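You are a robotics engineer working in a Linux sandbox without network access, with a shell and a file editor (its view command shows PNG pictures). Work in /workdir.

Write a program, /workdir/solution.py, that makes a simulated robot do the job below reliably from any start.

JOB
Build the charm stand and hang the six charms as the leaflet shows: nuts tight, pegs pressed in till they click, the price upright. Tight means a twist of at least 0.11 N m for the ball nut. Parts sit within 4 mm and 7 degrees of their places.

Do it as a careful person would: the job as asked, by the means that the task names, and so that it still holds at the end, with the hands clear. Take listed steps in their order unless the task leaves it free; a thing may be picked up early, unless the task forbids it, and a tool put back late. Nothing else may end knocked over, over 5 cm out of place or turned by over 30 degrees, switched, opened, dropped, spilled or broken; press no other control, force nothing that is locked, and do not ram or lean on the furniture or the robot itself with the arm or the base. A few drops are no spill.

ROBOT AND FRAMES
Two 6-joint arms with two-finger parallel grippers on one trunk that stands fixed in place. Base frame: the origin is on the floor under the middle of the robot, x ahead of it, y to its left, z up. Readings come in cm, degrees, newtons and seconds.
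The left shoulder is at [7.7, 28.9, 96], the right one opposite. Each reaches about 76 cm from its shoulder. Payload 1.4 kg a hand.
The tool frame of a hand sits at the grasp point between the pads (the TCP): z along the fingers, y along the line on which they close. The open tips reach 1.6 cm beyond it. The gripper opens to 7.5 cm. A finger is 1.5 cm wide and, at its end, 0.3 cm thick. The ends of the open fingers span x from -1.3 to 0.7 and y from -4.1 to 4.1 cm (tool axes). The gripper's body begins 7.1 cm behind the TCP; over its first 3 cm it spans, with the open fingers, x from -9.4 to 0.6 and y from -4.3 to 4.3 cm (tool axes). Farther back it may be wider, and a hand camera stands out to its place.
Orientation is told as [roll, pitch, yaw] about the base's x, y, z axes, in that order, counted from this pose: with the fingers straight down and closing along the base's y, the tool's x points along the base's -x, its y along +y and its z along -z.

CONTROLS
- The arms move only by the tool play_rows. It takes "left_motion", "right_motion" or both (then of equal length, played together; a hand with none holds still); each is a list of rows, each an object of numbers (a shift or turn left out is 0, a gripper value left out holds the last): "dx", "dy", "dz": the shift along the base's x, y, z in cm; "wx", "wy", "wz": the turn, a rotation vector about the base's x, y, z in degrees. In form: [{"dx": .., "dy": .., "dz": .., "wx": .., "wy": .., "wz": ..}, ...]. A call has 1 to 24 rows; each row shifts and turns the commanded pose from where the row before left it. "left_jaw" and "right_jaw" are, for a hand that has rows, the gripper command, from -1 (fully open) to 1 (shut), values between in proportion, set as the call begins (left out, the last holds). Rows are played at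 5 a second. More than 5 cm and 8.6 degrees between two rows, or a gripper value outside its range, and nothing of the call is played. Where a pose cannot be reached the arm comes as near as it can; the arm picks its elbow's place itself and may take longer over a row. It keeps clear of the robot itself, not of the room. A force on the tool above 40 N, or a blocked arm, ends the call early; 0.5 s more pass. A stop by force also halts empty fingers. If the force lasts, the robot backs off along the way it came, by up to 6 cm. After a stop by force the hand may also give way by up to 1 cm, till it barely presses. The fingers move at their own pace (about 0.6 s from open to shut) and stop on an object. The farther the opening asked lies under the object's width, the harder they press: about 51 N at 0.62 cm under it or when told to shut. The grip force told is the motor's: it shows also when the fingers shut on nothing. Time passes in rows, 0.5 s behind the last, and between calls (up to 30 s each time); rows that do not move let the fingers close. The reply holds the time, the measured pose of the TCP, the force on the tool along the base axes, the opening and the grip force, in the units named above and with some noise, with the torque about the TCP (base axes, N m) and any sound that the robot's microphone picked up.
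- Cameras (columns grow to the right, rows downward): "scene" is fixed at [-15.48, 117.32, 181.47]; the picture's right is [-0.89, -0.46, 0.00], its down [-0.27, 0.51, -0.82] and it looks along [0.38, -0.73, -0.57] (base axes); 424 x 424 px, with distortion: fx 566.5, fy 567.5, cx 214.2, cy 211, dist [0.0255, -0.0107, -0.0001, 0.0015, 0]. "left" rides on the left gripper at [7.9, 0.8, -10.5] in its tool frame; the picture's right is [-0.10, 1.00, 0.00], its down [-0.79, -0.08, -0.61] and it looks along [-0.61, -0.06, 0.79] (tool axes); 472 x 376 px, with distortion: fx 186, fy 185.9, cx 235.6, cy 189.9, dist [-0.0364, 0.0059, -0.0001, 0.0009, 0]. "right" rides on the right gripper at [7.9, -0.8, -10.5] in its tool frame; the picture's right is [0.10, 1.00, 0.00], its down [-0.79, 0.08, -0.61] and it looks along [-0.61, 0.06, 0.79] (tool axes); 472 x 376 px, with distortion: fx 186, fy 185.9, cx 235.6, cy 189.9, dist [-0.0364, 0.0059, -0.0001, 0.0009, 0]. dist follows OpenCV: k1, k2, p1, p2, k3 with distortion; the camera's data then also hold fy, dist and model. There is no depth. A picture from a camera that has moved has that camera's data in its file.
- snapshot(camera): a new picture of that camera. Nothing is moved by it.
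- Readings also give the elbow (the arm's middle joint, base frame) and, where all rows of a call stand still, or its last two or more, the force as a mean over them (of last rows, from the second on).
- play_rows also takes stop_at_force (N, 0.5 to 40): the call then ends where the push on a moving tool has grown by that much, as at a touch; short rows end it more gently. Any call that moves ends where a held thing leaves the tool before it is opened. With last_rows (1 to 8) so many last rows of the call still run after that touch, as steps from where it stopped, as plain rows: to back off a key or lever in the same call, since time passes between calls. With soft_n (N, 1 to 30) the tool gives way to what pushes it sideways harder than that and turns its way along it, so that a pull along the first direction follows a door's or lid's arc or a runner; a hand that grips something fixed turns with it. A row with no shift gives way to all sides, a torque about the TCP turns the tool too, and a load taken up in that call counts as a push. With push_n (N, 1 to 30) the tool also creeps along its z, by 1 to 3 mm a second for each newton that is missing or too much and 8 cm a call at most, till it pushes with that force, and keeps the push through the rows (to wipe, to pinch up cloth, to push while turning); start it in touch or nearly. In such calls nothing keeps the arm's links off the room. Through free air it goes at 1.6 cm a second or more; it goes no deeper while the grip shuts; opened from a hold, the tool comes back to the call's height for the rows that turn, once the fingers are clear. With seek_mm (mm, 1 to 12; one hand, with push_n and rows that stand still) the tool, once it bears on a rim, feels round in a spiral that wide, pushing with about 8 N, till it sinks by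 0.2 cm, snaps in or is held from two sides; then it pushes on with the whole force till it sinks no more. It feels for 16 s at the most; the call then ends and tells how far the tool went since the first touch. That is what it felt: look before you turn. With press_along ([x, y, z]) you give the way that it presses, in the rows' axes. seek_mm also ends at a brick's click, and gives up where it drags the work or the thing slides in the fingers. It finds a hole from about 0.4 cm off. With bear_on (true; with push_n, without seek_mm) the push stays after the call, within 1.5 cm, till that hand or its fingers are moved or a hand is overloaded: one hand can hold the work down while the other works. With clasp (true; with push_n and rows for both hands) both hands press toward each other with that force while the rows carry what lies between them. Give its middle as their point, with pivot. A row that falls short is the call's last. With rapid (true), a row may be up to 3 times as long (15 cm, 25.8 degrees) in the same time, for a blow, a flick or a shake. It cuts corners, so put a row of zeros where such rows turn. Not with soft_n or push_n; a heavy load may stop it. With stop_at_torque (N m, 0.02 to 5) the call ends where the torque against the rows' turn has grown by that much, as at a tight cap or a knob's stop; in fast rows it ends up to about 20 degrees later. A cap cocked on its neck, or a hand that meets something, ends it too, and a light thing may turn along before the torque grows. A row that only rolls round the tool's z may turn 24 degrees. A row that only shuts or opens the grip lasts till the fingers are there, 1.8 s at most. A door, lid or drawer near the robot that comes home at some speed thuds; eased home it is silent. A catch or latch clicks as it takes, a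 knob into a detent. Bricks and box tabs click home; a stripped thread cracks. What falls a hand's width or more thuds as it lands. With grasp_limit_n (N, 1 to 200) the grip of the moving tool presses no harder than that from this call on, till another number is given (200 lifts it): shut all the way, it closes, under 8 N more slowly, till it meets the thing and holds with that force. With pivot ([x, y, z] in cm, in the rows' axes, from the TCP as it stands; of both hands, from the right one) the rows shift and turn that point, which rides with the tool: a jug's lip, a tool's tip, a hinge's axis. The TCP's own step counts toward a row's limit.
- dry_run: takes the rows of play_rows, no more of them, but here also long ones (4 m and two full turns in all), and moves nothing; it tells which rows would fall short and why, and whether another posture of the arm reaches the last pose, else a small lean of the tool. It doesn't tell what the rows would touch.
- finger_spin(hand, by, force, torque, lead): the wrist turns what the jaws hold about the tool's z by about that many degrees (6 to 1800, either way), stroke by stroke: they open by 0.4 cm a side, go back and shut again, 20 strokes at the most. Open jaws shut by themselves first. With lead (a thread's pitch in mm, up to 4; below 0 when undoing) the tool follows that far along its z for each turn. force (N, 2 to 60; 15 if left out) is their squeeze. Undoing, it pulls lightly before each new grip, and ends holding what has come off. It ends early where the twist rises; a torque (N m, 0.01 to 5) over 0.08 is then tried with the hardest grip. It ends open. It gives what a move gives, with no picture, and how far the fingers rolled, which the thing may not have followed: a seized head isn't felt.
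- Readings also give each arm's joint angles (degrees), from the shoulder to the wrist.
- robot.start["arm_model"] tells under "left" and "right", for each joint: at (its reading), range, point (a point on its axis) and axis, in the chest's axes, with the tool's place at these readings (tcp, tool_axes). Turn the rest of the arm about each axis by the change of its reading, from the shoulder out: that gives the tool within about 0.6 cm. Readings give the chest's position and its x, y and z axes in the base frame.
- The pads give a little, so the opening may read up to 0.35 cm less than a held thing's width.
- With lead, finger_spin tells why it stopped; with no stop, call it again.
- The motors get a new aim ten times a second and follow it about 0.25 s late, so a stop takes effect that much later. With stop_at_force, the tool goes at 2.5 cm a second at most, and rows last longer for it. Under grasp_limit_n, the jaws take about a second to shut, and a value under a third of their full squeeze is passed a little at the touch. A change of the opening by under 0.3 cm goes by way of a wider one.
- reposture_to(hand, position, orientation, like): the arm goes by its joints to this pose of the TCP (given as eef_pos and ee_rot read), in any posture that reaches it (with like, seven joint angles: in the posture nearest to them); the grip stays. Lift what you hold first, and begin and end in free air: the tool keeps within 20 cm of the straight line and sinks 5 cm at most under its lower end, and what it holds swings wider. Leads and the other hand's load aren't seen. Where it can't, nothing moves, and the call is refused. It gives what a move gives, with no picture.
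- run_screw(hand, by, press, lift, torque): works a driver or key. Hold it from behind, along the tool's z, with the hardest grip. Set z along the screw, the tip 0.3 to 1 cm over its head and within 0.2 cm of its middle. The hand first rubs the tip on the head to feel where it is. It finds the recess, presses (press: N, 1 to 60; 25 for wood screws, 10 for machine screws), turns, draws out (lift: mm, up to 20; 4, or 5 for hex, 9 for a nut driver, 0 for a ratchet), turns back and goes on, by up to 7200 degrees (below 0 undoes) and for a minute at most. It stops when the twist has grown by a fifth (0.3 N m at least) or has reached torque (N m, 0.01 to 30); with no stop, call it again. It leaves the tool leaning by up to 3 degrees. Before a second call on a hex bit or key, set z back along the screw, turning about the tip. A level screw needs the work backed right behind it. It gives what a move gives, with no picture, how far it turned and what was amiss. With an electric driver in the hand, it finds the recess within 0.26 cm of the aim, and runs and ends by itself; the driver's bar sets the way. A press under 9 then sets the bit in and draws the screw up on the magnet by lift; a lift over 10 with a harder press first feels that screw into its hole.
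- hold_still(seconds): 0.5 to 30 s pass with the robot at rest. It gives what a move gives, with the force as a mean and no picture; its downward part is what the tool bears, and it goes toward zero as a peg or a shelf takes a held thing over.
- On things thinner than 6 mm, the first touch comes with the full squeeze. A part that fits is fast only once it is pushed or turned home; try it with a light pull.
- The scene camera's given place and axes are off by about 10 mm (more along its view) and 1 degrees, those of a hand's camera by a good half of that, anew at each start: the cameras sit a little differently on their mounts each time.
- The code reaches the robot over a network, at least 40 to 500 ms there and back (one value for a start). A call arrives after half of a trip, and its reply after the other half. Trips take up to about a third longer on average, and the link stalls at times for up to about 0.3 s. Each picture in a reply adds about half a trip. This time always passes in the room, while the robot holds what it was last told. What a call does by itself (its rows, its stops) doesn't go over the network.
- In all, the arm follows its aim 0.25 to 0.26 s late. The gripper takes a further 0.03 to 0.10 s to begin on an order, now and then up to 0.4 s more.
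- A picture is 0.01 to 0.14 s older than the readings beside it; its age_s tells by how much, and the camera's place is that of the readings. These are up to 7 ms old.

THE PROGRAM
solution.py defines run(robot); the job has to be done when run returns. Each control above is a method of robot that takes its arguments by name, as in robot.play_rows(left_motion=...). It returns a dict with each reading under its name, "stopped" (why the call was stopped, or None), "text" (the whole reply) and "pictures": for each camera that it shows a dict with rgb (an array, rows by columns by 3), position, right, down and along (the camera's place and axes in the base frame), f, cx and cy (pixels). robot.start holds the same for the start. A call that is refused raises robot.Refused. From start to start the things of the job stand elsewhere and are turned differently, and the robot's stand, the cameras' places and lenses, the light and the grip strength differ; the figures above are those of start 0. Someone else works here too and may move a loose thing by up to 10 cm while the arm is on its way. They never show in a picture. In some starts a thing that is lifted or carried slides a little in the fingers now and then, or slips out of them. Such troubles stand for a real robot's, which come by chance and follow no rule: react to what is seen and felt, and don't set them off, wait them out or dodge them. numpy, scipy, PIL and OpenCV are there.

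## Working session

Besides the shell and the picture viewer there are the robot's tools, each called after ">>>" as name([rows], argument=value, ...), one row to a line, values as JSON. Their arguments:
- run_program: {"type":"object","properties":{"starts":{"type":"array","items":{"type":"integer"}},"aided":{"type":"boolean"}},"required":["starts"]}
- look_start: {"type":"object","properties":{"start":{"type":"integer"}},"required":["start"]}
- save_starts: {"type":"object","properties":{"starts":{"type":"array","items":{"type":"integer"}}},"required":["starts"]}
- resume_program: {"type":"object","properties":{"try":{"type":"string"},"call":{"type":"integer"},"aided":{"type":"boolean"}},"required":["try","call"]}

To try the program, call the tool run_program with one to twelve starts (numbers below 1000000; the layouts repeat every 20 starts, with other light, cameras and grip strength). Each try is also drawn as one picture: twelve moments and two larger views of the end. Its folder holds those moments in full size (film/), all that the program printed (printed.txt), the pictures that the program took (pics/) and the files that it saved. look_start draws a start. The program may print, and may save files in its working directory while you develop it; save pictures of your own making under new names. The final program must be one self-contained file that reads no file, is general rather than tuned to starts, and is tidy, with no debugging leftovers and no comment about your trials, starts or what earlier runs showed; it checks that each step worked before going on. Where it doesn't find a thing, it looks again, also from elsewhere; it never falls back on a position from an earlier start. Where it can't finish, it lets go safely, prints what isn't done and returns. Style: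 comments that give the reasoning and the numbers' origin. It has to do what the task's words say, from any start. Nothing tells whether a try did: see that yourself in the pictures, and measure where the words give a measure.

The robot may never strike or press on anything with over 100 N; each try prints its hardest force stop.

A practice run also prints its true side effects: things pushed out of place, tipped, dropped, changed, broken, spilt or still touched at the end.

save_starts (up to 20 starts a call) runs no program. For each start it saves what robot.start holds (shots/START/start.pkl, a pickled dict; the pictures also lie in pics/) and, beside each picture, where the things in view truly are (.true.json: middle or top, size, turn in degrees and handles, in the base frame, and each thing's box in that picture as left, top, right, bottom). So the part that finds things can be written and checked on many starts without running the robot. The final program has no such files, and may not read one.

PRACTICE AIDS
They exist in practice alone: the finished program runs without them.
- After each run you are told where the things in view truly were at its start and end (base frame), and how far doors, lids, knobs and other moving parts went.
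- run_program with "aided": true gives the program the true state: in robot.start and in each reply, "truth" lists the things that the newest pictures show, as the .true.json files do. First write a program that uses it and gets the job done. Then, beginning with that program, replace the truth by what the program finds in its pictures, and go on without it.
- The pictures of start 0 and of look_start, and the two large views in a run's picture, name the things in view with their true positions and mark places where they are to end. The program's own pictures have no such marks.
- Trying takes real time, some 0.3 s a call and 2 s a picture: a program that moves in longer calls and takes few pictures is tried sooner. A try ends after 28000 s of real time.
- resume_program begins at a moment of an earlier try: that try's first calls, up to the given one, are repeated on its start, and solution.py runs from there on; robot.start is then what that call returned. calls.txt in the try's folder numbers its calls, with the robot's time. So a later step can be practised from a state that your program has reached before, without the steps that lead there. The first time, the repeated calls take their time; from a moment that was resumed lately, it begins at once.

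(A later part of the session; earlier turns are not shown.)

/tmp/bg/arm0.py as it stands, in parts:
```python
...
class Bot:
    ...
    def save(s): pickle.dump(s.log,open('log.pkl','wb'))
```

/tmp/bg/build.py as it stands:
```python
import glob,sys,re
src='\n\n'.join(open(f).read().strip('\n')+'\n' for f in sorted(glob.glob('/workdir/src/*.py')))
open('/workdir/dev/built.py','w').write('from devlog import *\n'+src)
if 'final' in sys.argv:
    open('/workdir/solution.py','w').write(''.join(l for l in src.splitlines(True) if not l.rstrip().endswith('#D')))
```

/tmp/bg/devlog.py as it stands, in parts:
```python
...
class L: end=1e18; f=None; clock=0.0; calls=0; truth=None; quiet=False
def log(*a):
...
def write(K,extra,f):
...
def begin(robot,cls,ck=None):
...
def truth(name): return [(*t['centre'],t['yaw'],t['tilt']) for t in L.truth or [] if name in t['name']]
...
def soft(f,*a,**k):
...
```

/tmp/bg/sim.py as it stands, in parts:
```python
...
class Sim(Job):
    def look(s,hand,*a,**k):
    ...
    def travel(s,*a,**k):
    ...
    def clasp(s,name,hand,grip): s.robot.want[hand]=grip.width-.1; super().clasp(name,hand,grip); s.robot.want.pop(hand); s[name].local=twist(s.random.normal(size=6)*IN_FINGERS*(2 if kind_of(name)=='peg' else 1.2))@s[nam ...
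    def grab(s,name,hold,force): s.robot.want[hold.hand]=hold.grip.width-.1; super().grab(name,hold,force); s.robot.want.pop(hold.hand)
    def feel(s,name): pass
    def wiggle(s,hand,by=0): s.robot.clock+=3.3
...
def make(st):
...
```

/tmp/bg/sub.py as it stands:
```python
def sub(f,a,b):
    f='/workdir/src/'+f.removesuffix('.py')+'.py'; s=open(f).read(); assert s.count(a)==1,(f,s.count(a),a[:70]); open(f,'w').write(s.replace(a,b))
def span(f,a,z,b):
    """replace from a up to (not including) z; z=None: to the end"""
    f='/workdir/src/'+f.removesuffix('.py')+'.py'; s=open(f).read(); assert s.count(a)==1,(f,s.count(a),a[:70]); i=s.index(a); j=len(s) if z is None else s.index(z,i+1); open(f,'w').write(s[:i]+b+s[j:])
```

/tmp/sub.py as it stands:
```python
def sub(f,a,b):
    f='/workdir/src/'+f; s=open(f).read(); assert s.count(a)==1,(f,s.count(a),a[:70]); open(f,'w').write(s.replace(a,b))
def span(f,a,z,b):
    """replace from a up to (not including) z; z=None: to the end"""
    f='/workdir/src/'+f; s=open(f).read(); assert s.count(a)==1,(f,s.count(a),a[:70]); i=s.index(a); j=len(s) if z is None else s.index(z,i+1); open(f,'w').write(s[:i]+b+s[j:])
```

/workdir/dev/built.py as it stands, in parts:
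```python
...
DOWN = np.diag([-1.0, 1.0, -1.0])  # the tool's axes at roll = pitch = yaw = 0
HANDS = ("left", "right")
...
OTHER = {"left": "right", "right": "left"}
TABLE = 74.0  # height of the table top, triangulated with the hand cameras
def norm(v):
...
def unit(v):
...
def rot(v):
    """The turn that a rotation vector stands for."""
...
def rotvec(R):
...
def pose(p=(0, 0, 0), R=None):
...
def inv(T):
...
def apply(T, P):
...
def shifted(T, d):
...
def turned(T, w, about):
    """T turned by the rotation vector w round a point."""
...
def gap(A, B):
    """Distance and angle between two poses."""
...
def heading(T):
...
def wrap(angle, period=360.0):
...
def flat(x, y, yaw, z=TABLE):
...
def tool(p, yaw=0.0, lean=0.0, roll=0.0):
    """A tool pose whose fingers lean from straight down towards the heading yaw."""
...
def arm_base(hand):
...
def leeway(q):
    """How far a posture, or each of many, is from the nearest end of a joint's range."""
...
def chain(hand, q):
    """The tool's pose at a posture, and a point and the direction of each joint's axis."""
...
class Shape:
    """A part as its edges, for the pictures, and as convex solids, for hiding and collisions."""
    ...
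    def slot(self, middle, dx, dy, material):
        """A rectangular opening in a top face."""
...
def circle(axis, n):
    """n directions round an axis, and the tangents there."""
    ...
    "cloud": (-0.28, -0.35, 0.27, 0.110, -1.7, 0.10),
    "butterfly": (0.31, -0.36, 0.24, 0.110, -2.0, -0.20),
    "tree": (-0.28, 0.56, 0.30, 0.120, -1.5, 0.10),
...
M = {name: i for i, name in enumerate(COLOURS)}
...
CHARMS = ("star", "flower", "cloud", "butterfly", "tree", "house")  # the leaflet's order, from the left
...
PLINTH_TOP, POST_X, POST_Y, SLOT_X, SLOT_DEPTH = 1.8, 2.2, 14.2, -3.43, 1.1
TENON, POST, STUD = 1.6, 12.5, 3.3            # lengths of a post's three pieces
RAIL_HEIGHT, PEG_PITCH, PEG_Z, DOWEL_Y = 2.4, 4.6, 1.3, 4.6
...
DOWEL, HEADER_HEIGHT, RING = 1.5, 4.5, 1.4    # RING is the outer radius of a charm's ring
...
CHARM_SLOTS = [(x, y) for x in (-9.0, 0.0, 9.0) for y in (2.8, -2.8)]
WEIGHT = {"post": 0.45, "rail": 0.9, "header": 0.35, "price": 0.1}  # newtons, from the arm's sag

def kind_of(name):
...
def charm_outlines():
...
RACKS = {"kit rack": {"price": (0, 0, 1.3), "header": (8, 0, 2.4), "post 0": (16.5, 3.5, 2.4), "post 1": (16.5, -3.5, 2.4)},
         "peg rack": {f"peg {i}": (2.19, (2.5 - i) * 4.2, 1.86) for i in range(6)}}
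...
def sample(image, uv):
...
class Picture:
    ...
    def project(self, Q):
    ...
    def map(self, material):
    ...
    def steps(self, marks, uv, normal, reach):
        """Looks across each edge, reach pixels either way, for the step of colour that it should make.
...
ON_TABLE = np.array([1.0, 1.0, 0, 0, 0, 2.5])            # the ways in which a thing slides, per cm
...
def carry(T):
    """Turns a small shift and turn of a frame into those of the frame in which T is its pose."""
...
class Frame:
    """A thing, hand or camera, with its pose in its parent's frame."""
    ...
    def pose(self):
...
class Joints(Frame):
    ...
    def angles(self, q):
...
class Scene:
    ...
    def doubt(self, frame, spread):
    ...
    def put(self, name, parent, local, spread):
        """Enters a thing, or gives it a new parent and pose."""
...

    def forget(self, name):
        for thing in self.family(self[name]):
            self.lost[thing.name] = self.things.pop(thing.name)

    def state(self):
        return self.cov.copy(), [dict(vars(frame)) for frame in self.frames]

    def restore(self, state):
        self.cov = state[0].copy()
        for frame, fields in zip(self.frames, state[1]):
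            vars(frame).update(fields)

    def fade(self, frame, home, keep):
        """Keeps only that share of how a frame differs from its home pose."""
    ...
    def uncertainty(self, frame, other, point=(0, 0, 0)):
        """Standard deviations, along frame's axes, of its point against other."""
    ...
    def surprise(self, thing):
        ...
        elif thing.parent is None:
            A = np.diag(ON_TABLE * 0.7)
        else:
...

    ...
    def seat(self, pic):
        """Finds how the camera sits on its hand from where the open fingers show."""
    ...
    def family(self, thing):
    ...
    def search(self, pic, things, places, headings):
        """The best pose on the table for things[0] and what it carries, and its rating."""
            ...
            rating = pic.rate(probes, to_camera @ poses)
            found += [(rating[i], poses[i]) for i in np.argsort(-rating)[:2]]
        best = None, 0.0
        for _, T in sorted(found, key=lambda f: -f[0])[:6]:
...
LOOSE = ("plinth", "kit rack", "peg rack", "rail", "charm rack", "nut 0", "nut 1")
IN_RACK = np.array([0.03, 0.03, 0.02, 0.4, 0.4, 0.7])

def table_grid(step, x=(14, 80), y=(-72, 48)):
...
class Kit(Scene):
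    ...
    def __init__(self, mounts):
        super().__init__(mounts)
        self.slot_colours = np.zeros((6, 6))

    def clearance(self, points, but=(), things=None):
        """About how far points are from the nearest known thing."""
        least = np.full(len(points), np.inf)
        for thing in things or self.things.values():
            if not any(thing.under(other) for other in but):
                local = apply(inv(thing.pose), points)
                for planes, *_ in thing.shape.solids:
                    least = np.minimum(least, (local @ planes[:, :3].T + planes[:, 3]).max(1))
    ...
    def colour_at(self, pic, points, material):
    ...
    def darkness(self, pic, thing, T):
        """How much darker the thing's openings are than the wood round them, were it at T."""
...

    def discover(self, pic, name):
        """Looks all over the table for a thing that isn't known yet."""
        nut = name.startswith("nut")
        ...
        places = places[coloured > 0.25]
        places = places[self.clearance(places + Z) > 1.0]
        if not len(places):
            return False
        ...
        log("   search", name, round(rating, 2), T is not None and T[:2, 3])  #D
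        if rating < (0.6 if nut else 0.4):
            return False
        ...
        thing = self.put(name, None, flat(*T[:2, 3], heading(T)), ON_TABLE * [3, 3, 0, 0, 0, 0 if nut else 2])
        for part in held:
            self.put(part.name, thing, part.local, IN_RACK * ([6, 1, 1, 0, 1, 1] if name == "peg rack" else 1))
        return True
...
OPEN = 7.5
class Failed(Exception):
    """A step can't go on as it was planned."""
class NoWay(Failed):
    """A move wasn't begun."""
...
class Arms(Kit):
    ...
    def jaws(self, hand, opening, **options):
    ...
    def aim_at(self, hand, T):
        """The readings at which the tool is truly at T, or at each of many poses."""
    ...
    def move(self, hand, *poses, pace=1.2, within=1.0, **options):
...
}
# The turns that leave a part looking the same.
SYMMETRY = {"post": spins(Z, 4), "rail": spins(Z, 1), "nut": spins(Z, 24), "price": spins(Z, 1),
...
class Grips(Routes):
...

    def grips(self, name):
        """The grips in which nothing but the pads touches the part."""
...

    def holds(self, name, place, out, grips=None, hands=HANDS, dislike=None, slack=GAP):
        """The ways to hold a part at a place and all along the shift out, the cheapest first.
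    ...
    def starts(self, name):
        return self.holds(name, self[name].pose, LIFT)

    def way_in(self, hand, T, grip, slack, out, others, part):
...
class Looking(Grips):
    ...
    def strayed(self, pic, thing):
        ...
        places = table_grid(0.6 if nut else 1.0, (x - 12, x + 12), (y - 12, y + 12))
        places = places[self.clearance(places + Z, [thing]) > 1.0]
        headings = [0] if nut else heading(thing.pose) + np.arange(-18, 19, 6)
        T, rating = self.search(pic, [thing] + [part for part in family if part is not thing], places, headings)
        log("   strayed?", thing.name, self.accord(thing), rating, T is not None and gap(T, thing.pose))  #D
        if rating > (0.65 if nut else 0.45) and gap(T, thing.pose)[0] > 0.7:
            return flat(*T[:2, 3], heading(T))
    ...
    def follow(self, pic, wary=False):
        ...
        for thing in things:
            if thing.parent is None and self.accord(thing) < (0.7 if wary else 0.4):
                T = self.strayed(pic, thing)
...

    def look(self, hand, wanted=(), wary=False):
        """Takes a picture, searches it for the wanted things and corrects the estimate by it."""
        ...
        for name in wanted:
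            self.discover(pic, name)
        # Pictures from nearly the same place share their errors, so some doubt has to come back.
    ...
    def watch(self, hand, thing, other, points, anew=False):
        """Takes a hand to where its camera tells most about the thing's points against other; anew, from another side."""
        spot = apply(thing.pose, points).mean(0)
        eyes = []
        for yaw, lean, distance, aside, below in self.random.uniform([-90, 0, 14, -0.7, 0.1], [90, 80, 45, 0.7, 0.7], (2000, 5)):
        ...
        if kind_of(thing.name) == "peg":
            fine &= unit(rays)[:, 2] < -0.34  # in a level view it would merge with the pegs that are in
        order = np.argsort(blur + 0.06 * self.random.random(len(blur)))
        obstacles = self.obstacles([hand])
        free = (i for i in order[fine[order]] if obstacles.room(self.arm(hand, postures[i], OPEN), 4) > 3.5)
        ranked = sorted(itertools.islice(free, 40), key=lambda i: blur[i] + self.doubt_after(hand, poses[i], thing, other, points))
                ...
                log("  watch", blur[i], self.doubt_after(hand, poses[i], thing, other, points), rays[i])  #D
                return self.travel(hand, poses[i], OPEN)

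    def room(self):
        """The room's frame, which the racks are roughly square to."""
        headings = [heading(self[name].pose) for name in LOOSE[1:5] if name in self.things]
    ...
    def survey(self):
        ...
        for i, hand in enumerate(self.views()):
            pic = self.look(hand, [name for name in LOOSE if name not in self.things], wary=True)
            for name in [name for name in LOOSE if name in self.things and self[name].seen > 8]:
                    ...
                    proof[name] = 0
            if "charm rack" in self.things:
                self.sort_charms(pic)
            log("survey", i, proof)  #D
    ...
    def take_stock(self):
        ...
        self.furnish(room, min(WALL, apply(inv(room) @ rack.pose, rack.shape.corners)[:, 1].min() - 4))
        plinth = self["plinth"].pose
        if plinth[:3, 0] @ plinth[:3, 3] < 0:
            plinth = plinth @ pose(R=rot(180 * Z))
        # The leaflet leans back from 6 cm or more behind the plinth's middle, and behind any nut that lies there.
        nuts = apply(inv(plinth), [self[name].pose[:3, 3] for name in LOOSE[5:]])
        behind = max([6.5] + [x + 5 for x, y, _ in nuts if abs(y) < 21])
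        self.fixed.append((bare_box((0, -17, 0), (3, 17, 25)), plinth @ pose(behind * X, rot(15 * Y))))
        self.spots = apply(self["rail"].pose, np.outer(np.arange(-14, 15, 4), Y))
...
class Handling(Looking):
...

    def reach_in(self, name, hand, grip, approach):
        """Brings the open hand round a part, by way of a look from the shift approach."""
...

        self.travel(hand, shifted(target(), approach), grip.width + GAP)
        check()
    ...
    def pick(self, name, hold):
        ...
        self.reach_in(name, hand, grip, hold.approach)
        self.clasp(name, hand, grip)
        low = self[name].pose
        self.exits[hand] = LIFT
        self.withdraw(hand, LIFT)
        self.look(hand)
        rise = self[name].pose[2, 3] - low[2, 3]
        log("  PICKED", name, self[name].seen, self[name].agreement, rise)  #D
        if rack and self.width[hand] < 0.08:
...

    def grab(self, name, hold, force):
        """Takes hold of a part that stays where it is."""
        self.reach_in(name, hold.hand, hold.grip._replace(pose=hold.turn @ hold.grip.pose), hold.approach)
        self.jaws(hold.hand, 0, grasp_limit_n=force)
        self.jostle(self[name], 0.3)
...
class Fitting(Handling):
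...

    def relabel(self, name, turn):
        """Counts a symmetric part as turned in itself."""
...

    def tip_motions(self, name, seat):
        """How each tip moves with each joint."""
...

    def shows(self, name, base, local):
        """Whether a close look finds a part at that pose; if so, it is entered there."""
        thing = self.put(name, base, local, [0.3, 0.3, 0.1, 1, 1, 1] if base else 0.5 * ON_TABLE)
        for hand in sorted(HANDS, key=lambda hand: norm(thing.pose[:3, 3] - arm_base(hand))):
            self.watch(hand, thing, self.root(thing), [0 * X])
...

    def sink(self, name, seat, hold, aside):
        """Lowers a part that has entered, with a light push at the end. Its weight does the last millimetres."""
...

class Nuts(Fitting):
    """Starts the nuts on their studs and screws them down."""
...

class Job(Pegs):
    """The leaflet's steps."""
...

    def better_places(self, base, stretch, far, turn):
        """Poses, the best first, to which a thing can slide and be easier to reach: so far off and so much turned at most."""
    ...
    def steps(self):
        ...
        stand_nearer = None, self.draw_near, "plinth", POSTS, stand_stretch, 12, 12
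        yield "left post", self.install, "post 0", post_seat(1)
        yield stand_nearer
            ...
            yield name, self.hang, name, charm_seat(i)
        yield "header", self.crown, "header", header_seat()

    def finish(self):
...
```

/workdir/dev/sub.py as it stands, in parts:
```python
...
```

```bash
cd /workdir && cat > /tmp/e2.py <<'EOF'
import sys; sys.path.insert(0,'/workdir/dev')
from sub import *
# scene
span('75_fitting','    def relabel(self, name, turn):','    def tip_motions','')
sub('40_vision','''    def forget(self, name):
        for thing in self.family(self[name]):
            self.lost[thing.name] = self.things.pop(thing.name)
''','''    def forget(self, name):
        """Counts a thing as lost. Its frame keeps the pose that it last had."""
        for thing in self.family(self[name]):
            thing.parent, thing.local = None, thing.pose
            self.lost[thing.name] = self.things.pop(thing.name)

    def relabel(self, name, turn):
        """Counts a symmetric part as turned in itself."""
        thing, A = self[name], carry(inv(turn))
        thing.local = thing.local @ turn
        self.cov[thing.rows] = A @ self.cov[thing.rows]
        self.cov[:, thing.rows] = self.cov[:, thing.rows] @ A.T
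''')
sub('40_vision','A = np.diag(ON_TABLE * 0.7)','A = np.kron(np.eye(2), thing.local[:3, :3].T) * ON_TABLE * 0.7')
sub('40_vision','''            found += [(rating[i], poses[i]) for i in np.argsort(-rating)[:2]]
''','''            for _ in range(max(2, 6 // len(headings))):
                i = rating.argmax()
                found.append((rating[i], poses[i]))
                rating[np.linalg.norm(places - places[i], axis=1) < 0.9] = -1
''')
# finding
sub('45_finding','''IN_RACK =''','''HALF_TURN = pose(R=rot(180 * Z))
IN_RACK =''')
sub('45_finding','''        self.slot_colours = np.zeros((6, 6))
''','''        self.slot_colours = np.zeros((6, 6))
        self.stage = pose(500 * X)  # where the plinth was found, with x pointing at the leaflet behind it

    def unhidden(self, pic, places):
        """The places that the leaflet doesn't hide; its drawings would be taken for parts."""
        eye, local = apply(inv(self.stage), self.eyes[pic.hand].pose[:3, 3]), apply(inv(self.stage), places)
        share = (8.0 - eye[0]) / np.maximum(local[:, 0] - eye[0], 1e-3)
        return places[(share > 1) | (np.abs(eye[1] + share * (local[:, 1] - eye[1])) > 16.5)]
''')
sub('45_finding','''    def discover(self, pic, name):
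        """Looks all over the table for a thing that isn't known yet."""''','''    def orient_plinth(self, pic):
        """Only its openings tell which way round the plinth lies."""
        plinth = self["plinth"]
        if self.darkness(pic, plinth, plinth.pose @ HALF_TURN) > self.darkness(pic, plinth, plinth.pose) + 2:
            self.relabel("plinth", HALF_TURN)
        self.stage = plinth.pose if plinth.pose[:3, 0] @ plinth.pose[:3, 3] > 0 else plinth.pose @ HALF_TURN

    def discover(self, pic, name, keen):
        """Looks all over the table for a thing that isn't known yet; if keen, a poorer match will do."""''')
sub('45_finding','''        places = places[self.clearance(places + Z) > 1.0]
''','''        places = self.unhidden(pic, places[self.clearance(places + Z) > 1.0])
''')
sub('45_finding','if rating < (0.6 if nut else 0.4):','if rating < (0.68 if nut else 0.4) - 0.1 * keen:')
sub('45_finding','''        for part in held:
            self.put(''','''        if name == "plinth":
            self.stage = thing.pose
        for part in held:
            self.put(''')
sub('65_looking','''        places = places[self.clearance(places + Z, [thing]) > 1.0]
''','''        places = places[self.clearance(places + Z, [thing]) > 1.0]
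        places = self.unhidden(pic, places) if nut else places
        if not len(places):
            return None
''')
sub('65_looking','if thing.parent is None and self.accord(thing) <','if thing.name in LOOSE and thing.parent is None and thing.local[2, 2] > 0.9 and self.accord(thing) <')
sub('65_looking','def look(self, hand, wanted=(), wary=False):','def look(self, hand, wanted=(), wary=False, keen=False):')
sub('65_looking','self.discover(pic, name)','self.discover(pic, name, keen)')
sub('65_looking','if name not in self.things], wary=True)','if name not in self.things], wary=True, keen=i >= len(VIEWS))')
sub('65_looking','''            if "charm rack" in self.things:
''','''            if "plinth" in self.things:
                self.orient_plinth(pic)
            if "charm rack" in self.things:
''')
span('65_looking','        plinth = self["plinth"].pose\n','        # The leaflet leans','')
sub('65_looking','nuts = apply(inv(plinth),','nuts = apply(inv(self.stage),')
sub('65_looking','plinth @ pose(behind * X','self.stage @ pose(behind * X')
sub('65_looking','''            fine &= unit(rays)[:, 2] < -0.34  # in a level view it would merge with the pegs that are in
''','''            fine &= unit(rays)[:, 2] < -0.34  # in a level view it would merge with the pegs that are in
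        if thing.parent is None:
            fine &= unit(rays)[:, 2] < -0.7  # what lies on the table shows its outline from above
''')
# grips
sub('60_grips','''# The turns that leave''','''# A part that has fallen flat can only be pinched with the very tips, a charm at its widest.
TIP_PLACES = {"post": [((0, 0, z), Y, 1.8, 0, (1.2,)) for z in (2, 9.5)], "peg": [((-4.2, 0, 0), Y, 1.4, 0, (1.35,))],
              "rail": [((0, 0, 1.2), Z, RAIL_HEIGHT, 0, (1.1,))], "price": [((0, 0, 2.4), Y, 6.0, 0, (1.5,))],
              "header": [((0, y, HEADER_HEIGHT / 2), Z, HEADER_HEIGHT, abs(y) / 5, (1.3,)) for y in (0, 2, -2)],
              **{name: [((0, 0, z), Y, 2 * y, 0, (1.35,))] for name, outline in charm_outlines().items()
                 for y, z in [max(map(tuple, outline))]}}
# The turns that leave''')
span('60_grips','    def grips(self, name):','    def holds(self','''    def grips(self, name, tips=False):
        """The grips in which nothing but the pads touches the part."""
        shape = self[name].shape
        if (shape, tips) not in self.known_grips:
            part = Obstacles([(shape, np.eye(4))])
            places = TIP_PLACES[name if name in CHARMS else kind_of(name)] if tips else GRIP_PLACES[kind_of(name)]
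            self.known_grips[shape, tips] = [
                grip for place in places for grip in grips_at(*place)
                if part.room(self.gripper("left", grip.pose, grip.width + 0.5)) > 0.12
                and part.room(self.gripper("left", grip.pose, 0)[:1]) > 0.7]
        return self.known_grips[shape, tips]

''')
sub('60_grips','''        return self.holds(name, self[name].pose, LIFT)
''','''        """The holds in which a part can be picked up."""
        holds = self.holds(name, self[name].pose, LIFT)
        if holds or self[name].parent or kind_of(name) == "nut":
            return holds
        return self.holds(name, self[name].pose, LIFT, self.grips(name, tips=True))
''')
# a missed part is looked for
sub('70_handling','''        self.clasp(name, hand, grip)
        low =''','''        try:
            self.clasp(name, hand, grip)
        except Failed:
            if self.width[hand] < 0.12:
                self.forget(name)
            raise
        low =''')
sub('70_handling','def reach_in(self, name, hand, grip, approach):','def reach_in(self, name, hand, grip, approach, slack=GAP):')
sub('70_handling','self.travel(hand, shifted(target(), approach), grip.width + GAP)','self.travel(hand, shifted(target(), approach), grip.width + slack)')
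sub('70_handling','def grab(self, name, hold, force):','def grab(self, name, hold, force, slack=GAP):')
sub('70_handling','hold.grip.pose), hold.approach)\n        self.jaws(hold.hand, 0','hold.grip.pose), hold.approach, slack)\n        self.jaws(hold.hand, 0')
span('75_fitting','    def shows(self, name, base, local):','    def sink(self','')
sub('30_parts','WEIGHT = {"post"','WEIGHT = {"plinth": 3.4, "post"')
sub('80_nuts','class Nuts(Fitting):','class Nuts(Seeking):')
open('/workdir/src/77_seeking.py','w').write('''# ---------------------------------------------------------------- parts that have got away

# The turns that bring a part from upright to how it may lie, and those that leave its outline as it is.
LYING = {"post": [90], "rail": [0, 90, -90], "nut": [0], "price": [90], "header": [90], "peg": [5], "charm": [90]}
LOOKALIKES = {"price": (X, Y, Z), "header": (Z,), "rail": (X, Y, Z)}


class Seeking(Fitting):
    """Finds a part again that has slipped out of the fingers."""

    def peer(self, name, base, local, skip=()):
        """Enters a part at a pose, and takes the nearest hand that can see that place close to it. Returns the hand."""
        level = np.abs(local[:3, :3].T) @ [[0.3, 2], [0.3, 2], [0.1, 3]]
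        thing = self.put(name, base, local, level.T.ravel())
        for hand in sorted(set(HANDS) - set(skip), key=lambda hand: norm(thing.pose[:3, 3] - arm_base(hand))):
            if self.watch(hand, thing, base or self.tools[hand], thing.shape.corners[::4]):
                return hand
        return None

    def shows(self, name, base, local):
        """Whether close looks find a part at that pose; if so, it is entered there."""
        hand = self.peer(name, base, local)
        thing, tally = self[name], np.zeros(2)
        for again in (False, True) if hand else ():
            if again:
                hand = OTHER[hand] if self.watch(OTHER[hand], thing, base or self.tools[OTHER[hand]], [0 * X]) else hand
            self.look(hand)
            tally += self.tallied([thing])
            log("  SHOWS", name, base and base.name, thing.seen, thing.agreement)  #D
            if thing.seen > 15 and thing.agreement < 0.2:
                break
        # Straight edges are found easily, on other things too, so more of them have to agree.
        if tally[0] > 8 and tally[1] / tally[0] > (0.35 if kind_of(name) in ("nut", "peg", "charm") else 0.55):
            return True
        self.forget(name)
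        return False

    def clue(self, pic, thing, T):
        """From about -1 to 1: whether what the outline leaves open fits the pose T. That is a ring, print or holes."""
        def light(points):
            return sample(pic.tint, pic.project(apply(inv(self.eyes[pic.hand].pose) @ T, points)))[..., 2]

        if thing.name in CHARMS:
            across = light(circle(X, 24)[0] * np.linspace(RING - 0.5, RING + 0.25, 9)[:, None, None])
            return min(4 * np.percentile(np.ptp(across, axis=0), 25), 1.0)
        if thing.name == "rail":
            return self.darkness(pic, thing, T) / 2
        if thing.name in ("price", "header"):
            printed = light(np.array([[(0, y, z) for y in np.arange(-2, 2, 0.1)] for z in np.arange(1.5, 3.5, 0.2)])).std() > 0.12
            return 1.0 if printed == (T[2, 0] < 0) else -1.0
        return 0.0

    def lying(self, pic, name, fell, near, within):
        """The likeliest pose of a fallen part, on the table or on top of a rack near a point, and its rating.

        Of poses that look alike, it has more likely turned little from its pose as it fell."""
        thing = self.lost[name]
        coloured = thing.shape.sharp[thing.shape.sharp[:, 13] < M["white"]]
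        places = table_grid(0.6, near[0] + np.array([-within, within]), near[1] + np.array([-within, within]))
        for base in [self[base] for base in LOOSE if base in RACKS or base in ("plinth", "charm rack")]:
            planes, middle, *_ = base.shape.solids[0]
            over = (apply(inv(base.pose), places + Z) @ planes[:, :3].T + planes[:, 3]).max(1) < 0
            places[over, 2] += 2 * middle[2]
        places = places[(self.clearance(places + 0.6 * Z) > 0.3) & (self.colour_at(pic, places + 0.6 * Z, int(coloured[0, 13])) > 0.25)]
        places = self.unhidden(pic, places)
        best = -np.inf, None, 0.0
        for tilt in LYING[kind_of(name)] if len(places) else ():
            local = pose(R=rot(tilt * Y)) @ pose(-coloured[:, :3].mean(0))
            local[2, 3] -= apply(local, thing.shape.corners)[:, 2].min()
            carrier = Frame("", Shape())
            for headings in [[0]] if kind_of(name) == "nut" else np.arange(0, 360, 8).reshape(-1, 3):
                T, rating = self.search(pic, [carrier, Frame(name, thing.shape, carrier, local)], places, headings)
                for turn in [0 * X, *LOOKALIKES.get(name, ())] if rating > 0.25 else ():
                    S = T @ local @ turned(np.eye(4), 180 * turn, thing.shape.solids[0][1])
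                    score = rating + 0.4 * self.clue(pic, thing, S) - gap(S, fell)[1] / 2000
                    best = max(best, (score, S, rating), key=lambda found: found[0])
        log("  LYING", name, best[0], best[2], best[1] is not None and (best[1][:3, 3], rotvec(best[1])), truth(name.split()[0]))  #D
        return best[1:]

    def hunt(self, name, fell):
        """Searches round the place where a part fell, first from above it. A find is looked at again from close by."""
        def close_look(T):
            hand = self.peer(name, None, T)
            self.forget(name)
            return hand

        below = flat(*fell[:2, 3], 0, TABLE + 3) @ pose(R=rot(90 * Y))
        for hand in itertools.chain(filter(None, [close_look(below)]), self.views()):
            T, rating = self.lying(self.look(hand), name, fell, fell[:3, 3], 20)
            if rating > 0.35:
                middle = apply(T, self.lost[name].shape.corners).mean(0)
                T, rating = self.lying(self.look(close_look(T) or hand), name, fell, middle, 8)
                if rating > 0.4 and self.shows(name, None, T):
                    return True
        return False

    def find(self, name, seat):
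        """Looks for a part that has got away: in its seat, where it came from, and where it may have fallen."""
        fell = self.lost[name].pose
        if seat and gap(fell, self.goal(seat))[0] < 8 and self.shows(name, self[seat.base], shifted(seat.local, seat.settles * Z)):
            self.homes[name] = shifted(seat.local, min(seat.settles, 0) * Z)
        elif not (self.shows(name, *self.origins[name]) or self.hunt(name, fell)):
            self.lost[name].local = fell
            raise Failed(f"the {name} is lost")
''')
sub('65_looking','''                return self.travel(hand, poses[i], OPEN)
''','''                self.travel(hand, poses[i], OPEN)
                return True
        return False
''')
sub('65_looking','''points against other; anew, from another side."""''','''points against other; anew, from another side.

        Returns whether it has got there."""''')
sub('77_seeking','def peer(self, name, base, local, skip=()):','def peer(self, name, base, local):')
sub('77_seeking','sorted(set(HANDS) - set(skip),','sorted(HANDS,')
# job
sub('90_job','''    def better_places(''','''    def square(self, name):
        """A ring turns freely on its peg. If a charm hangs askew, the fingers turn it back, from half the angle to half the other way."""
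        charm, rail = self[name], self["rail"]
        ends = [(0, y, -3.4) for y in (1.5, -1.5)]
        for _ in range(3):
            self.doubt(charm, [0.3, 0.03, 0.03, 2, 2, 10])
            for hand in HANDS:
                if self.uncertainty(charm, rail)[5] > 2 and self.watch(hand, charm, rail, ends):
                    self.look(hand)
            turn = wrap(heading(charm.local), 180)
            log("SQUARE", name, turn, self.uncertainty(charm, rail)[5], charm.seen, charm.agreement, charm.local[:3, 3] - self.homes[name][:3, 3], truth(name), truth("plinth"))  #D
            if abs(turn) < 5:
                return
            here, there = (rail.pose @ pose(T[:3, 3], rot(share * turn * Z)) for T, share in ((charm.local, 0.5), (self.homes[name], -0.5)))
            pair = cheapest(*(self.holds(name, T, 0 * Z, slack=1.2) for T in (here, there)))
            if not pair:
                break
            start, end = pair
            self.grab(name, start._replace(turn=pose(R=inv(charm.pose)[:3, :3] @ here[:3, :3]) @ start.turn), 20, 1.2)
            self.settle(end.hand, shifted(there, 0.1 * Z) @ end.turn @ end.grip.pose, 0.15, 2)
            self.put(name, rail, self.homes[name], SEATED)
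            self.leave(end.hand, end.approach, 1.2)
        self.flaws.append(f"the {name} may hang askew")

    def true_up(self, name):
        """Once pulled forward, the loose posts stay leaning that way, so the shut fingertips nudge the header back."""
        plinth, others = self["plinth"], self.obstacles(HANDS)
        face = (POST_X - 0.5, 0, PLINTH_TOP + POST + RAIL_HEIGHT + 2.5)
        ways = [(hand, tool(face, yaw, lean) @ pose((0.4, 0, -1.7))) for hand in HANDS for yaw in range(-30, 31, 15) for lean in (60, 70, 80)]
        ways = [(leeway(self.aim_at(hand, plinth.pose @ G)), hand, G) for hand, G in ways
                if others.room(self.arm(hand, self.aim_at(hand, plinth.pose @ shifted(G, -1.5 * X)), 0)) > 0.7]
        if not ways:
            raise NoWay("no room before the header")
        _, hand, G = max(ways, key=lambda way: way[0])
        for _ in range(3):
            self.travel(hand, plinth.pose @ shifted(G, -3 * X), 0.01)
            self.look(hand)
            self.exits[hand] = -3 * plinth.pose[:3, 0]
            self.move(hand, plinth.pose @ shifted(G, -X))
            for beyond in (0.5, -1.5):
                self.move(hand, plinth.pose @ shifted(G, beyond * X), pace=0.3, free=False)
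            self.jostle(plinth, 0.2)
            self.sway(self.frame(), 0.9)
            self.watch(OTHER[hand], self[name], plinth, [2.5 * Z])
            self.glance()
            lean = apply(inv(plinth.pose) @ self[name].pose, 2.5 * Z)[0] - POST_X
            log("LEAN", lean, truth("header"), truth("rail"), truth("plinth"))  #D
            if abs(lean) < 0.25:
                return
        self.flaws.append("the stand may lean")

    def turn_round(self, name):
        """A plinth that faces away has no room to be slid round. It is lifted by the wall between its slot and its front."""
        plinth = self[name]
        goal = plinth.pose @ HALF_TURN
        if plinth.pose[:3, 0] @ plinth.pose[:3, 3] > 0:
            return
        wall = SLOT_X - 0.3 + 5

        def pinch(way, lean, tilt):
            """The fingers' pose with one tip 0.9 cm deep in the middle of the slot, and 0.8 cm more than the wall between them."""
            turn = rot(lean * Y) @ rot(tilt * X) @ rot(way * Z) @ DOWN
            return pose((SLOT_X - 0.12, 0, PLINTH_TOP - 0.9), turn) @ pose((-0.15, -np.sign(turn[0, 1]) * (wall / 2 + 0.4), -1.7))

        others, ways = self.obstacles(HANDS, [plinth]), []
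        for hand, way, lean, tilt in itertools.product(HANDS, (90, -90), range(0, 16, 3), range(-20, 21, 5)):
            postures = [self.aim_at(hand, shifted(T, up * Z)) for up in (0, LIFT[2])
                        for T in (plinth.pose @ pinch(way, lean, tilt), goal @ pinch(way, 0, tilt))]
            if all(leeway(q) > 3 and others.room(self.arm(hand, q, wall + 0.8)) > 0 for q in postures):
                ways.append((lean / 4 + abs(tilt) / 15 + strain(leeway(np.array(postures)).min()), hand, way, lean, tilt))
        if not ways:
            raise NoWay("the plinth's slot is out of reach")
        _, hand, *angles = min(ways)
        log("  TURN", min(ways))  #D
        G, lift = pinch(*angles), 9 * Z
        self.park(OTHER[hand])
        self.reach_in(name, hand, Grip(shifted(G, 1.5 * Z), wall, 0), 2 * Z, 0.8)
        for aside in (0, 0.2, -0.2, 0.4, -0.4):
            self.settle(hand, plinth.pose @ shifted(G, 1.3 * Z + aside * X), 0.1)
            self.move(hand, plinth.pose @ shifted(G, aside * X - 0.15 * Z), pace=0.4, free=False)
            self.look(hand)
            log("  pinch", aside, (inv(plinth.pose) @ self.tools[hand].pose)[:3, 3] - G[:3, 3])  #D
            if apply(inv(plinth.pose), self.tools[hand].pose[:3, 3])[2] < G[2, 3] + 0.35:
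                break
        else:
            raise Failed("the finger doesn't go into the slot")
        self.jaws(hand, 0, grasp_limit_n=200)
        self.held[hand], self.origins[name] = self.width[hand], (None, plinth.pose)
        log("  wall", self.width[hand])  #D
        if abs(self.width[hand] - wall) > 0.4:
            raise Failed("the fingers missed it")
        self.put(name, self.tools[hand], inv(shifted(pinch(angles[0], 0, angles[2]), 0.3 * X)), [0.1, 0.2, 0.2, 3, 4, 1])
        self.withdraw(hand, LIFT, 0.6)
        self.look(hand)
        self.travel(hand, shifted(goal, LIFT) @ inv(plinth.local))
        for height in (1.2, -0.1):
            self.look(hand)
            self.move(hand, shifted(goal, height * Z) @ inv(plinth.local), pace=0.5, free=False)
        self.put(name, None, flat(*plinth.pose[:2, 3], heading(plinth.pose)), 0.3 * ON_TABLE)
        self.leave(hand, LIFT, 0.5)
        self.glance(hand)
        log("TURNED", plinth.pose[:2, 3], heading(plinth.pose), plinth.agreement, truth("plinth"))  #D

    def better_places(''')
sub('90_job','''        yield "left post",''','''        yield "plinth", self.turn_round, "plinth"
        yield "left post",''')
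sub('90_job','''        yield "header", self.crown, "header", header_seat()
''','''        for name in CHARMS:
            yield None, self.square, name
        yield "header", self.crown, "header", header_seat()
        yield "stand upright", self.true_up, "header"
''')
sub('90_job','        G, lift = pinch(*angles), 9 * Z\n','        G = pinch(*angles)\n')
EOF
python3 /tmp/e2.py && python3 dev/build.py && V=1 LAST=plinth NOBUILD=1 python3 dev/sim.py 5 2>&1 | tail -20 | cut -c1-220
```

```text
  TURN (np.float64(4.166073175260605), 'right', 90, 15, 0)
  CHECK plinth 40 1.0
  CHECK plinth 40 1.0
  at grip [-0.18  0.09 -0.08] [-0.09 -0.03  0.17]
  pinch 0 [-0.07  0.18 -0.05]
  wall 2.6
  TURN (np.float64(4.166073175260605), 'right', 90, 15, 0)
  CHECK plinth 40 1.0
  CHECK plinth 40 1.0
  at grip [-0.16  0.08 -0.07] [-0.08 -0.03  0.16]
  pinch 0 [-0.06  0.16 -0.06]
  wall 2.6
== 5 calls 31 looks 14 clock 80 cpu 1: plinth: FAILED the fingers missed it @turn_round FAILED the fingers missed it @turn_round
```

```bash
cd /workdir && cat > /tmp/t.py <<'EOF'
import sys; sys.path.insert(0,'/workdir/dev')
from sim import *
K=make(5); plinth=K['plinth']; goal=plinth.pose@HALF_TURN; wall=1.27
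print(plinth.pose[:3,3],heading(plinth.pose),[(n,K[n].pose[:2,3].round(),round(heading(K[n].pose))) for n in LOOSE])
def pinch(way, lean, tilt):
    turn = rot(lean * Y) @ rot(tilt * X) @ rot(way * Z) @ DOWN
    return pose((SLOT_X - 0.12, 0, PLINTH_TOP - 0.9), turn) @ pose((-0.15, -np.sign(turn[0, 1]) * (wall / 2 + 0.4), -1.7))
O=K.obstacles(HANDS,[plinth])
for hand,way in itertools.product(HANDS,(90,-90)):
  print(hand,way)
  for lean in (0,5,10,15):
    row=[]
    for tilt in range(-30,31,10):
        qs=[K.aim_at(hand,shifted(T,up*Z)) for up in (0,3.5) for T in (plinth.pose@pinch(way,lean,tilt),goal@pinch(way,0,tilt))]
        row.append(f'{leeway(qs[0]):4.0f}/{leeway(qs[1]):3.0f}/{leeway(qs[2]):3.0f} r{min(O.room(K.arm(hand,q,2.07)) for q in qs):4.1f}')
    print(lean,*row)
EOF
NOBUILD=1 python3 /tmp/t.py
```

```text
[ 56.9 -11.1  74. ] -172.0 [('plinth', array([ 57., -11.]), -172), ('kit rack', array([45., 14.]), 6), ('peg rack', array([43., -7.]), 6), ('rail', array([ 36., -16.]), -3), ('charm rack', array([ 56., -39.]), -6), ('nut 0', array([39., 23.]), 173), ('nut 1', array([67., 29.]), -25)]
left 90
0  -13/-19/-16 r-0.4   -7/-18/ -9 r-0.3   -7/-19/ -7 r-0.1   -7/-21/ -7 r-0.2   -7/-23/ -7 r-0.2   -7/-26/ -7 r-0.1   -7/-30/ -7 r-0.5
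5  -11/-19/-13 r-0.3   -7/-18/ -7 r-0.1   -7/-19/ -7 r-0.1   -7/-21/ -7 r-0.1   -7/-23/ -7 r-0.2   -7/-26/ -7 r-0.1   -7/-30/ -7 r-0.3
10   -9/-19/-11 r-0.3   -7/-18/ -7 r-0.2   -7/-19/ -7 r-0.0   -7/-21/ -7 r-0.0   -7/-23/ -7 r-0.2   -7/-26/ -7 r-0.1   -7/-30/ -7 r-0.3
15   -7/-19/ -9 r-0.2   -7/-18/ -7 r-0.2   -7/-19/ -7 r 0.1   -7/-21/ -7 r 0.0   -7/-23/ -7 r-0.2   -7/-26/ -7 r-0.1   -7/-30/ -7 r-0.3
left -90
0  -25/ -7/-25 r-0.4  -21/ -7/-20 r-0.4  -17/ -7/-17 r-0.2  -15/ -7/-15 r-0.2  -13/ -7/-13 r-0.2  -13/ -7/-12 r-0.1  -13/-15/-13 r-0.0
5  -27/ -7/-27 r-0.4  -22/ -7/-22 r-0.4  -19/ -7/-19 r-0.2  -16/ -7/-16 r-0.2  -14/ -7/-14 r-0.2  -13/ -7/-13 r-0.1  -12/-15/-12 r-0.0
10  -29/ -7/-29 r-0.3  -24/ -7/-24 r-0.3  -20/ -7/-20 r-0.2  -16/ -7/-16 r-0.2  -14/ -7/-14 r-0.2  -12/ -7/-12 r-0.1  -12/-15/-12 r-0.0
15  -32/ -7/-32 r-0.3  -26/ -7/-26 r-0.2  -21/ -7/-21 r-0.2  -17/ -7/-17 r-0.2  -14/ -7/-14 r-0.2  -12/ -7/-12 r-0.1  -11/-15/-11 r-0.0
right 90
0   -8/ -8/ -8 r-0.2   -8/ -8/ -8 r 0.7   -8/  9/ -8 r 0.7   -8/ 24/ -8 r 0.6   -8/ 31/ -8 r 0.4   -8/ 35/ -8 r 0.3   -8/ 38/ -8 r 0.2
5   -8/ -8/ -8 r-0.2   -8/ -8/ -8 r 0.8   -8/  9/ -8 r 0.8   -8/ 24/ -8 r 0.8   -8/ 31/ -8 r 0.6   -8/ 35/ -8 r 0.4   -8/ 38/ -8 r 0.3
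10   -8/ -8/ -8 r-0.2   -8/ -8/ -8 r 0.8   -8/  9/ -8 r 0.9   -8/ 24/ -8 r 1.0   -8/ 31/ -8 r 0.8   -8/ 35/ -8 r 0.6   -8/ 38/ -8 r 0.4
15   15/ -8/ 14 r-0.2   21/ -8/ 19 r 0.8   19/  9/ 19 r 0.9   16/ 24/ 16 r 1.0   12/ 31/  9 r 0.9   -8/ 35/ -8 r 0.8   -8/ 38/ -8 r 0.6
right -90
0   -8/  1/ -8 r 0.4   -8/  7/ -8 r 0.4   -8/ 11/ -8 r 0.4   -8/ 15/ -8 r 0.5   -8/ 18/ -8 r 0.5   -8/ 22/ -8 r 0.6   -8/ 25/ -8 r 0.3
5   -8/  1/ -8 r 0.6   -8/  7/ -8 r 0.6   -8/ 11/ -8 r 0.6   -8/ 15/ -8 r 0.7   -8/ 18/ -8 r 0.6   -8/ 22/ -8 r 0.6   -8/ 25/ -8 r 0.5
10   -4/  1/ -8 r 0.7   -8/  7/ -8 r 0.8   -8/ 11/ -8 r 0.8   -8/ 15/ -8 r 0.8   -8/ 18/ -8 r 0.7   -8/ 22/ -8 r 0.6   -8/ 25/ -8 r 0.8
15   26/  1/ 23 r 0.7   23/  7/ 19 r 0.8   14/ 11/  9 r 0.9   -8/ 15/ -8 r 1.0   -8/ 18/ -8 r 0.8   -8/ 22/ -8 r 0.7   -8/ 25/ -8 r 0.8
```

```bash
cd /workdir && cat > /tmp/e3.py <<'EOF'
import sys; sys.path.insert(0,'/workdir/dev')
from sub import *
span('90_job','    def turn_round(self, name):','    def better_places(','''    def turn_round(self, name):
        """A plinth that faces away has no room to be slid round, so it is lifted by the wall beside its slot.

        The fingers have to lean to reach the slot. They draw the plinth nearer by it, and so come upright."""
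        plinth = self[name]
        if plinth.pose[:3, 0] @ plinth.pose[:3, 3] > 0:
            return
        others = self.obstacles(HANDS, [plinth])
        near = next((T for T in (plinth.pose @ pose(by * X) for by in (4, 3, 2, 1))
                     if others.room([(plinth.shape, shifted(T, 0.2 * Z))]) > 0.3 and self.clearance(
                         apply(T, plinth.shape.skin), [plinth]).min() > 1.3), plinth.pose)
        goal = near @ HALF_TURN

        def leans(hand, T, way, tilt):
            for lean in range(0, 19, 2):
                postures = [self.aim_at(hand, shifted(T @ pinch(way, tilt, lean), up)) for up in (0 * Z, LIFT)]
                if all(leeway(q) > 12 and others.room(self.arm(hand, q, SLOT_WALL + 0.8)) > 0.1 for q in postures):
                    return lean
            return np.inf

        ways = [([leans(hand, T, way, tilt) for T in (plinth.pose, near, goal)], hand, way, tilt)
                for hand in HANDS for way in (90, -90) for tilt in range(-15, 16, 5)]
        (first, second, last), hand, way, tilt = min(ways, key=lambda w: np.dot(w[0], [1, 2, 9]) + 0.5 * abs(w[3]))
        log("  TURN", first, second, last, hand, way, tilt, near[:2, 3])  #D
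        if not np.isfinite(first + second + last):
            raise NoWay("the plinth's slot is out of reach")
        G = pinch(way, tilt, first)
        self.park(OTHER[hand])
        self.reach_in(name, hand, Grip(shifted(G, 1.6 * Z), SLOT_WALL, 0), 2 * Z, 0.8)
        for aside in (0, 0.2, -0.2, 0.4, -0.4):
            self.settle(hand, plinth.pose @ shifted(G, 1.3 * Z + aside * X), 0.1)
            self.move(hand, plinth.pose @ shifted(G, aside * X - 0.15 * Z), pace=0.4, free=False)
            self.look(hand)
            log("  pinch", aside, (inv(plinth.pose) @ self.tools[hand].pose)[:3, 3] - G[:3, 3])  #D
            if apply(inv(plinth.pose), self.tools[hand].pose[:3, 3])[2] < G[2, 3] + 0.45:
                break
        else:
            raise Failed("the finger doesn't go into the slot")
        G = pinch(way, tilt, second)
        self.move(hand, shifted(near @ G, -0.3 * Z), pace=0.5, free=False)
        self.jaws(hand, 0, grasp_limit_n=200)
        T = self.tools[hand].pose @ inv(shifted(G, -0.3 * X))
        self.put(name, None, flat(*T[:2, 3], heading(near)), [0.2, 0.4, 0, 0, 0, 3])
        self.look(hand)
        log("  wall", self.width[hand], (inv(plinth.pose) @ self.tools[hand].pose)[:3, 3] - G[:3, 3], truth("plinth"))  #D
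        if abs(self.width[hand] - SLOT_WALL) > 0.4:
            raise Failed("the fingers missed it")
        self.origins[name], self.held[hand] = (None, plinth.pose), self.width[hand]
        self.put(name, self.tools[hand], inv(self.tools[hand].pose) @ plinth.pose, [0.1, 0.1, 0.15, 3, 5, 1])
        self.withdraw(hand, LIFT, 0.6)
        self.look(hand)
        self.travel(hand, shifted(goal, LIFT) @ inv(plinth.local))
        for height in (1.2, -0.1):
            self.look(hand)
            self.move(hand, shifted(goal, height * Z) @ inv(plinth.local), pace=0.5, free=False)
        self.put(name, None, flat(*plinth.pose[:2, 3], heading(plinth.pose)), 0.3 * ON_TABLE)
        self.leave(hand, LIFT, 0.5)
        self.glance(hand)
        log("TURNED", plinth.pose[:2, 3], heading(plinth.pose), plinth.agreement, truth("plinth"))  #D

''')
sub('90_job','''class Job(Pegs):''','''def pinch(way, tilt, lean):
    """In the plinth's frame, the tool with one fingertip 0.9 cm deep in the slot and the other 0.5 cm outside the front."""
    turn = rot(lean * Y) @ rot(tilt * X) @ rot(way * Z) @ DOWN
    return pose((SLOT_X - 0.12, 0, PLINTH_TOP - 0.9), turn) @ pose((-0.15, -np.sign(turn[0, 1]) * (SLOT_WALL / 2 + 0.4), -1.7))


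class Job(Pegs):''')
sub('90_job','''        near = next((T for T in (plinth.pose @ pose(by * X) for by in (4, 3, 2, 1))
                     if others.room([(plinth.shape, shifted(T, 0.2 * Z))]) > 0.3 and self.clearance(
                         apply(T, plinth.shape.skin), [plinth]).min() > 1.3), plinth.pose)
''','''        nearer = (plinth.pose @ pose(by * X) for by in (4, 3, 2, 1))
        near = next((T for T in nearer if self.clearance(apply(T, plinth.shape.skin), [plinth]).min() > 1.3), plinth.pose)
''')
sub('30_parts','TENON, POST, STUD =','SLOT_WALL = 1.27                              # from the slot to the plinth\'s front\nTENON, POST, STUD =')
EOF
python3 /tmp/e3.py && python3 dev/build.py && sed -i 's/    def feel(s,name): pass/    def feel(s,name): pass\n    def turn_round(s,n): s.robot.want.update(left=1.25,right=1.25); super().turn_round(n); s.robot.want.clear()/' dev/sim.py && V=1 LAST=plinth NOBUILD=1 python3 dev/sim.py 5 2>&1 | tail -20 | cut -c1-220
```

```text
  TURN 14 10 0 right 90 0 [ 54.92 -11.38]
  CHECK plinth 40 1.0
  CHECK plinth 40 1.0
  at grip [-0.21  0.1  -0.1 ] [-0.09 -0.03  0.2 ]
  pinch 0 [-0.07  0.2  -0.03]
  wall 1.25 [-0.3   0.01 -0.38] []
== 5 calls 19 looks 9 clock 50 cpu 1: plinth: FAILED out of reach @turn_round>turn_round>travel>travel
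```

```bash
cd /workdir && cat > /tmp/e3.py <<'EOF'
import sys; sys.path.insert(0,'/workdir/dev')
from sub import *
sub('90_job','''        self.put(name, self.tools[hand], inv(self.tools[hand].pose) @ plinth.pose, [0.1, 0.1, 0.15, 3, 5, 1])
''','''        G = turned(inv(plinth.pose) @ self.tools[hand].pose, -second * Y, (SLOT_X - 0.9, 0, PLINTH_TOP - 0.5))  # squared by the pads
        self.put(name, self.tools[hand], inv(G), [0.15, 0.1, 0.3, 3, 5, 1])
''')
EOF
python3 /tmp/e3.py && python3 dev/build.py && cat > /tmp/t.py <<'EOF'
import sys; sys.path.insert(0,'/workdir/dev')
from sim import *
K=make(5); plinth=K['plinth']
for by in range(6):
    T=plinth.pose@pose(by*X); print(by,{n:round(K.clearance(apply(T,plinth.shape.skin),things=[t]).min(),1) for n,t in K.things.items() if t is not plinth and K.clearance(apply(T,plinth.shape.skin),things=[t]).min()<4})
EOF
NOBUILD=1 python3 /tmp/t.py;  V=1 LAST=plinth NOBUILD=1 python3 dev/sim.py 5 2>&1 | tail -20 | cut -c1-220
```

```text
0 {'kit rack': np.float64(3.5), 'header': np.float64(3.8), 'peg 0': np.float64(4.0)}
1 {'kit rack': np.float64(3.6), 'header': np.float64(3.8), 'peg 0': np.float64(3.0), 'peg 1': np.float64(3.1), 'peg 2': np.float64(3.2), 'peg 3': np.float64(3.4), 'peg 4': np.float64(3.5), 'peg 5': np.float64(3.6)}
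2 {'kit rack': np.float64(3.6), 'header': np.float64(3.8), 'peg 0': np.float64(2.0), 'peg 1': np.float64(2.1), 'peg 2': np.float64(2.2), 'peg 3': np.float64(2.4), 'peg 4': np.float64(2.5), 'peg 5': np.float64(2.7)}
3 {'kit rack': np.float64(3.7), 'header': np.float64(3.9), 'peg rack': np.float64(3.2), 'peg 0': np.float64(1.0), 'peg 1': np.float64(1.1), 'peg 2': np.float64(1.3), 'peg 3': np.float64(1.4), 'peg 4': np.float64(1.5), 'peg 5': np.float64(1.7)}
4 {'kit rack': np.float64(3.7), 'header': np.float64(3.9), 'peg rack': np.float64(2.2), 'peg 0': np.float64(-0.0), 'peg 1': np.float64(0.1), 'peg 2': np.float64(0.3), 'peg 3': np.float64(0.4), 'peg 4': np.float64(0.6), 'peg 5': np.float64(0.7)}
5 {'kit rack': np.float64(3.7), 'header': np.float64(3.9), 'charm rack': np.float64(3.8), 'peg rack': np.float64(1.2), 'peg 0': np.float64(-0.2), 'peg 1': np.float64(-0.1), 'peg 2': np.float64(-0.1), 'peg 3': np.float64(-0.1), 'peg 4': np.float64(0.2), 'peg 5': np.float64(0.0)}
  TURN 14 10 0 right 90 0 [ 54.92 -11.38]
  CHECK plinth 40 1.0
  CHECK plinth 40 1.0
  at grip [-0.21  0.1  -0.1 ] [-0.09 -0.03  0.2 ]
  pinch 0 [-0.07  0.2  -0.03]
  wall 1.25 [-0.3   0.01 -0.38] []
TURNED [ 54.96 -11.51] 7.85 1.0 []
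== 5 calls 20 looks 8 clock 54 cpu 2: 
```

```bash
cd /workdir && cat > solution.py <<'EOF'
import sys; sys.path.insert(0,'/workdir/dev')
from built import *
def drop(K,name,rng):
    log('STEP drop',name)
    hold=K.starts(name)[0]; K.pick(name,hold); h=hold.hand
    K.withdraw(h,rng.uniform(2,5)*Z); K.withdraw(h,np.r_[rng.uniform(-6,3),rng.uniform(-6,6),0]); K.exits.clear()
    w=K.width[h]; K.jaws(h,w+1.5); K.jaws(h,0)
    if K.width[h]>w-.4: K.jaws(h,7); K.forget(name)
    K.recover(); K.find(name,None)
    T=K[name].pose; log('FOUND',name,T[:3,3],rotvec(T),truth(name.split()[0]))
    for i in range(2):
        try:
            if name in K.lost: K.find(name,None)
            s=K.starts(name); log('starts',len(s),s and (s[0].cost,s[0].grip.width))
            if not s: raise Failed('no start')
            K.pick(name,s[0]); break
        except Failed as e: log('FAILED',e); K.recover()
    else: return
    log('REGAINED',name,K[name].agreement,truth(name.split()[0])); K.lay_down(K.holder(name)); K.lost.clear()
@guarded
def run(robot):
    L.end=time.time()+480; K=begin(robot,Job); K.survey(); save(K,'survey')
    if K['plinth'].pose[0,0]<0:
        for what,step,*args in list(K.steps())[:2]: log('STEP',what); K.attempt(step,*args); log('DONE')
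        return
    n=int(abs(robot.start['left_eef_pos'][0])*100); rng=np.random.default_rng(n); x=K['plinth'].pose[1,3]
    names=['star','peg 1','house','header'] if x<-8 else ['peg 3','cloud','price','butterfly'] if x<-3 else ['flower','post 0','tree','nut 0']
    for name in names:
        try: drop(K,name,rng)
        except Failed as e:
            log('GAVE UP',name,e); K.recover(); K.lost.clear()
            for h in HANDS:
                if K.load(h): soft(K.lay_down,h); K.lost.clear()
EOF
```

```text
(no output)
```

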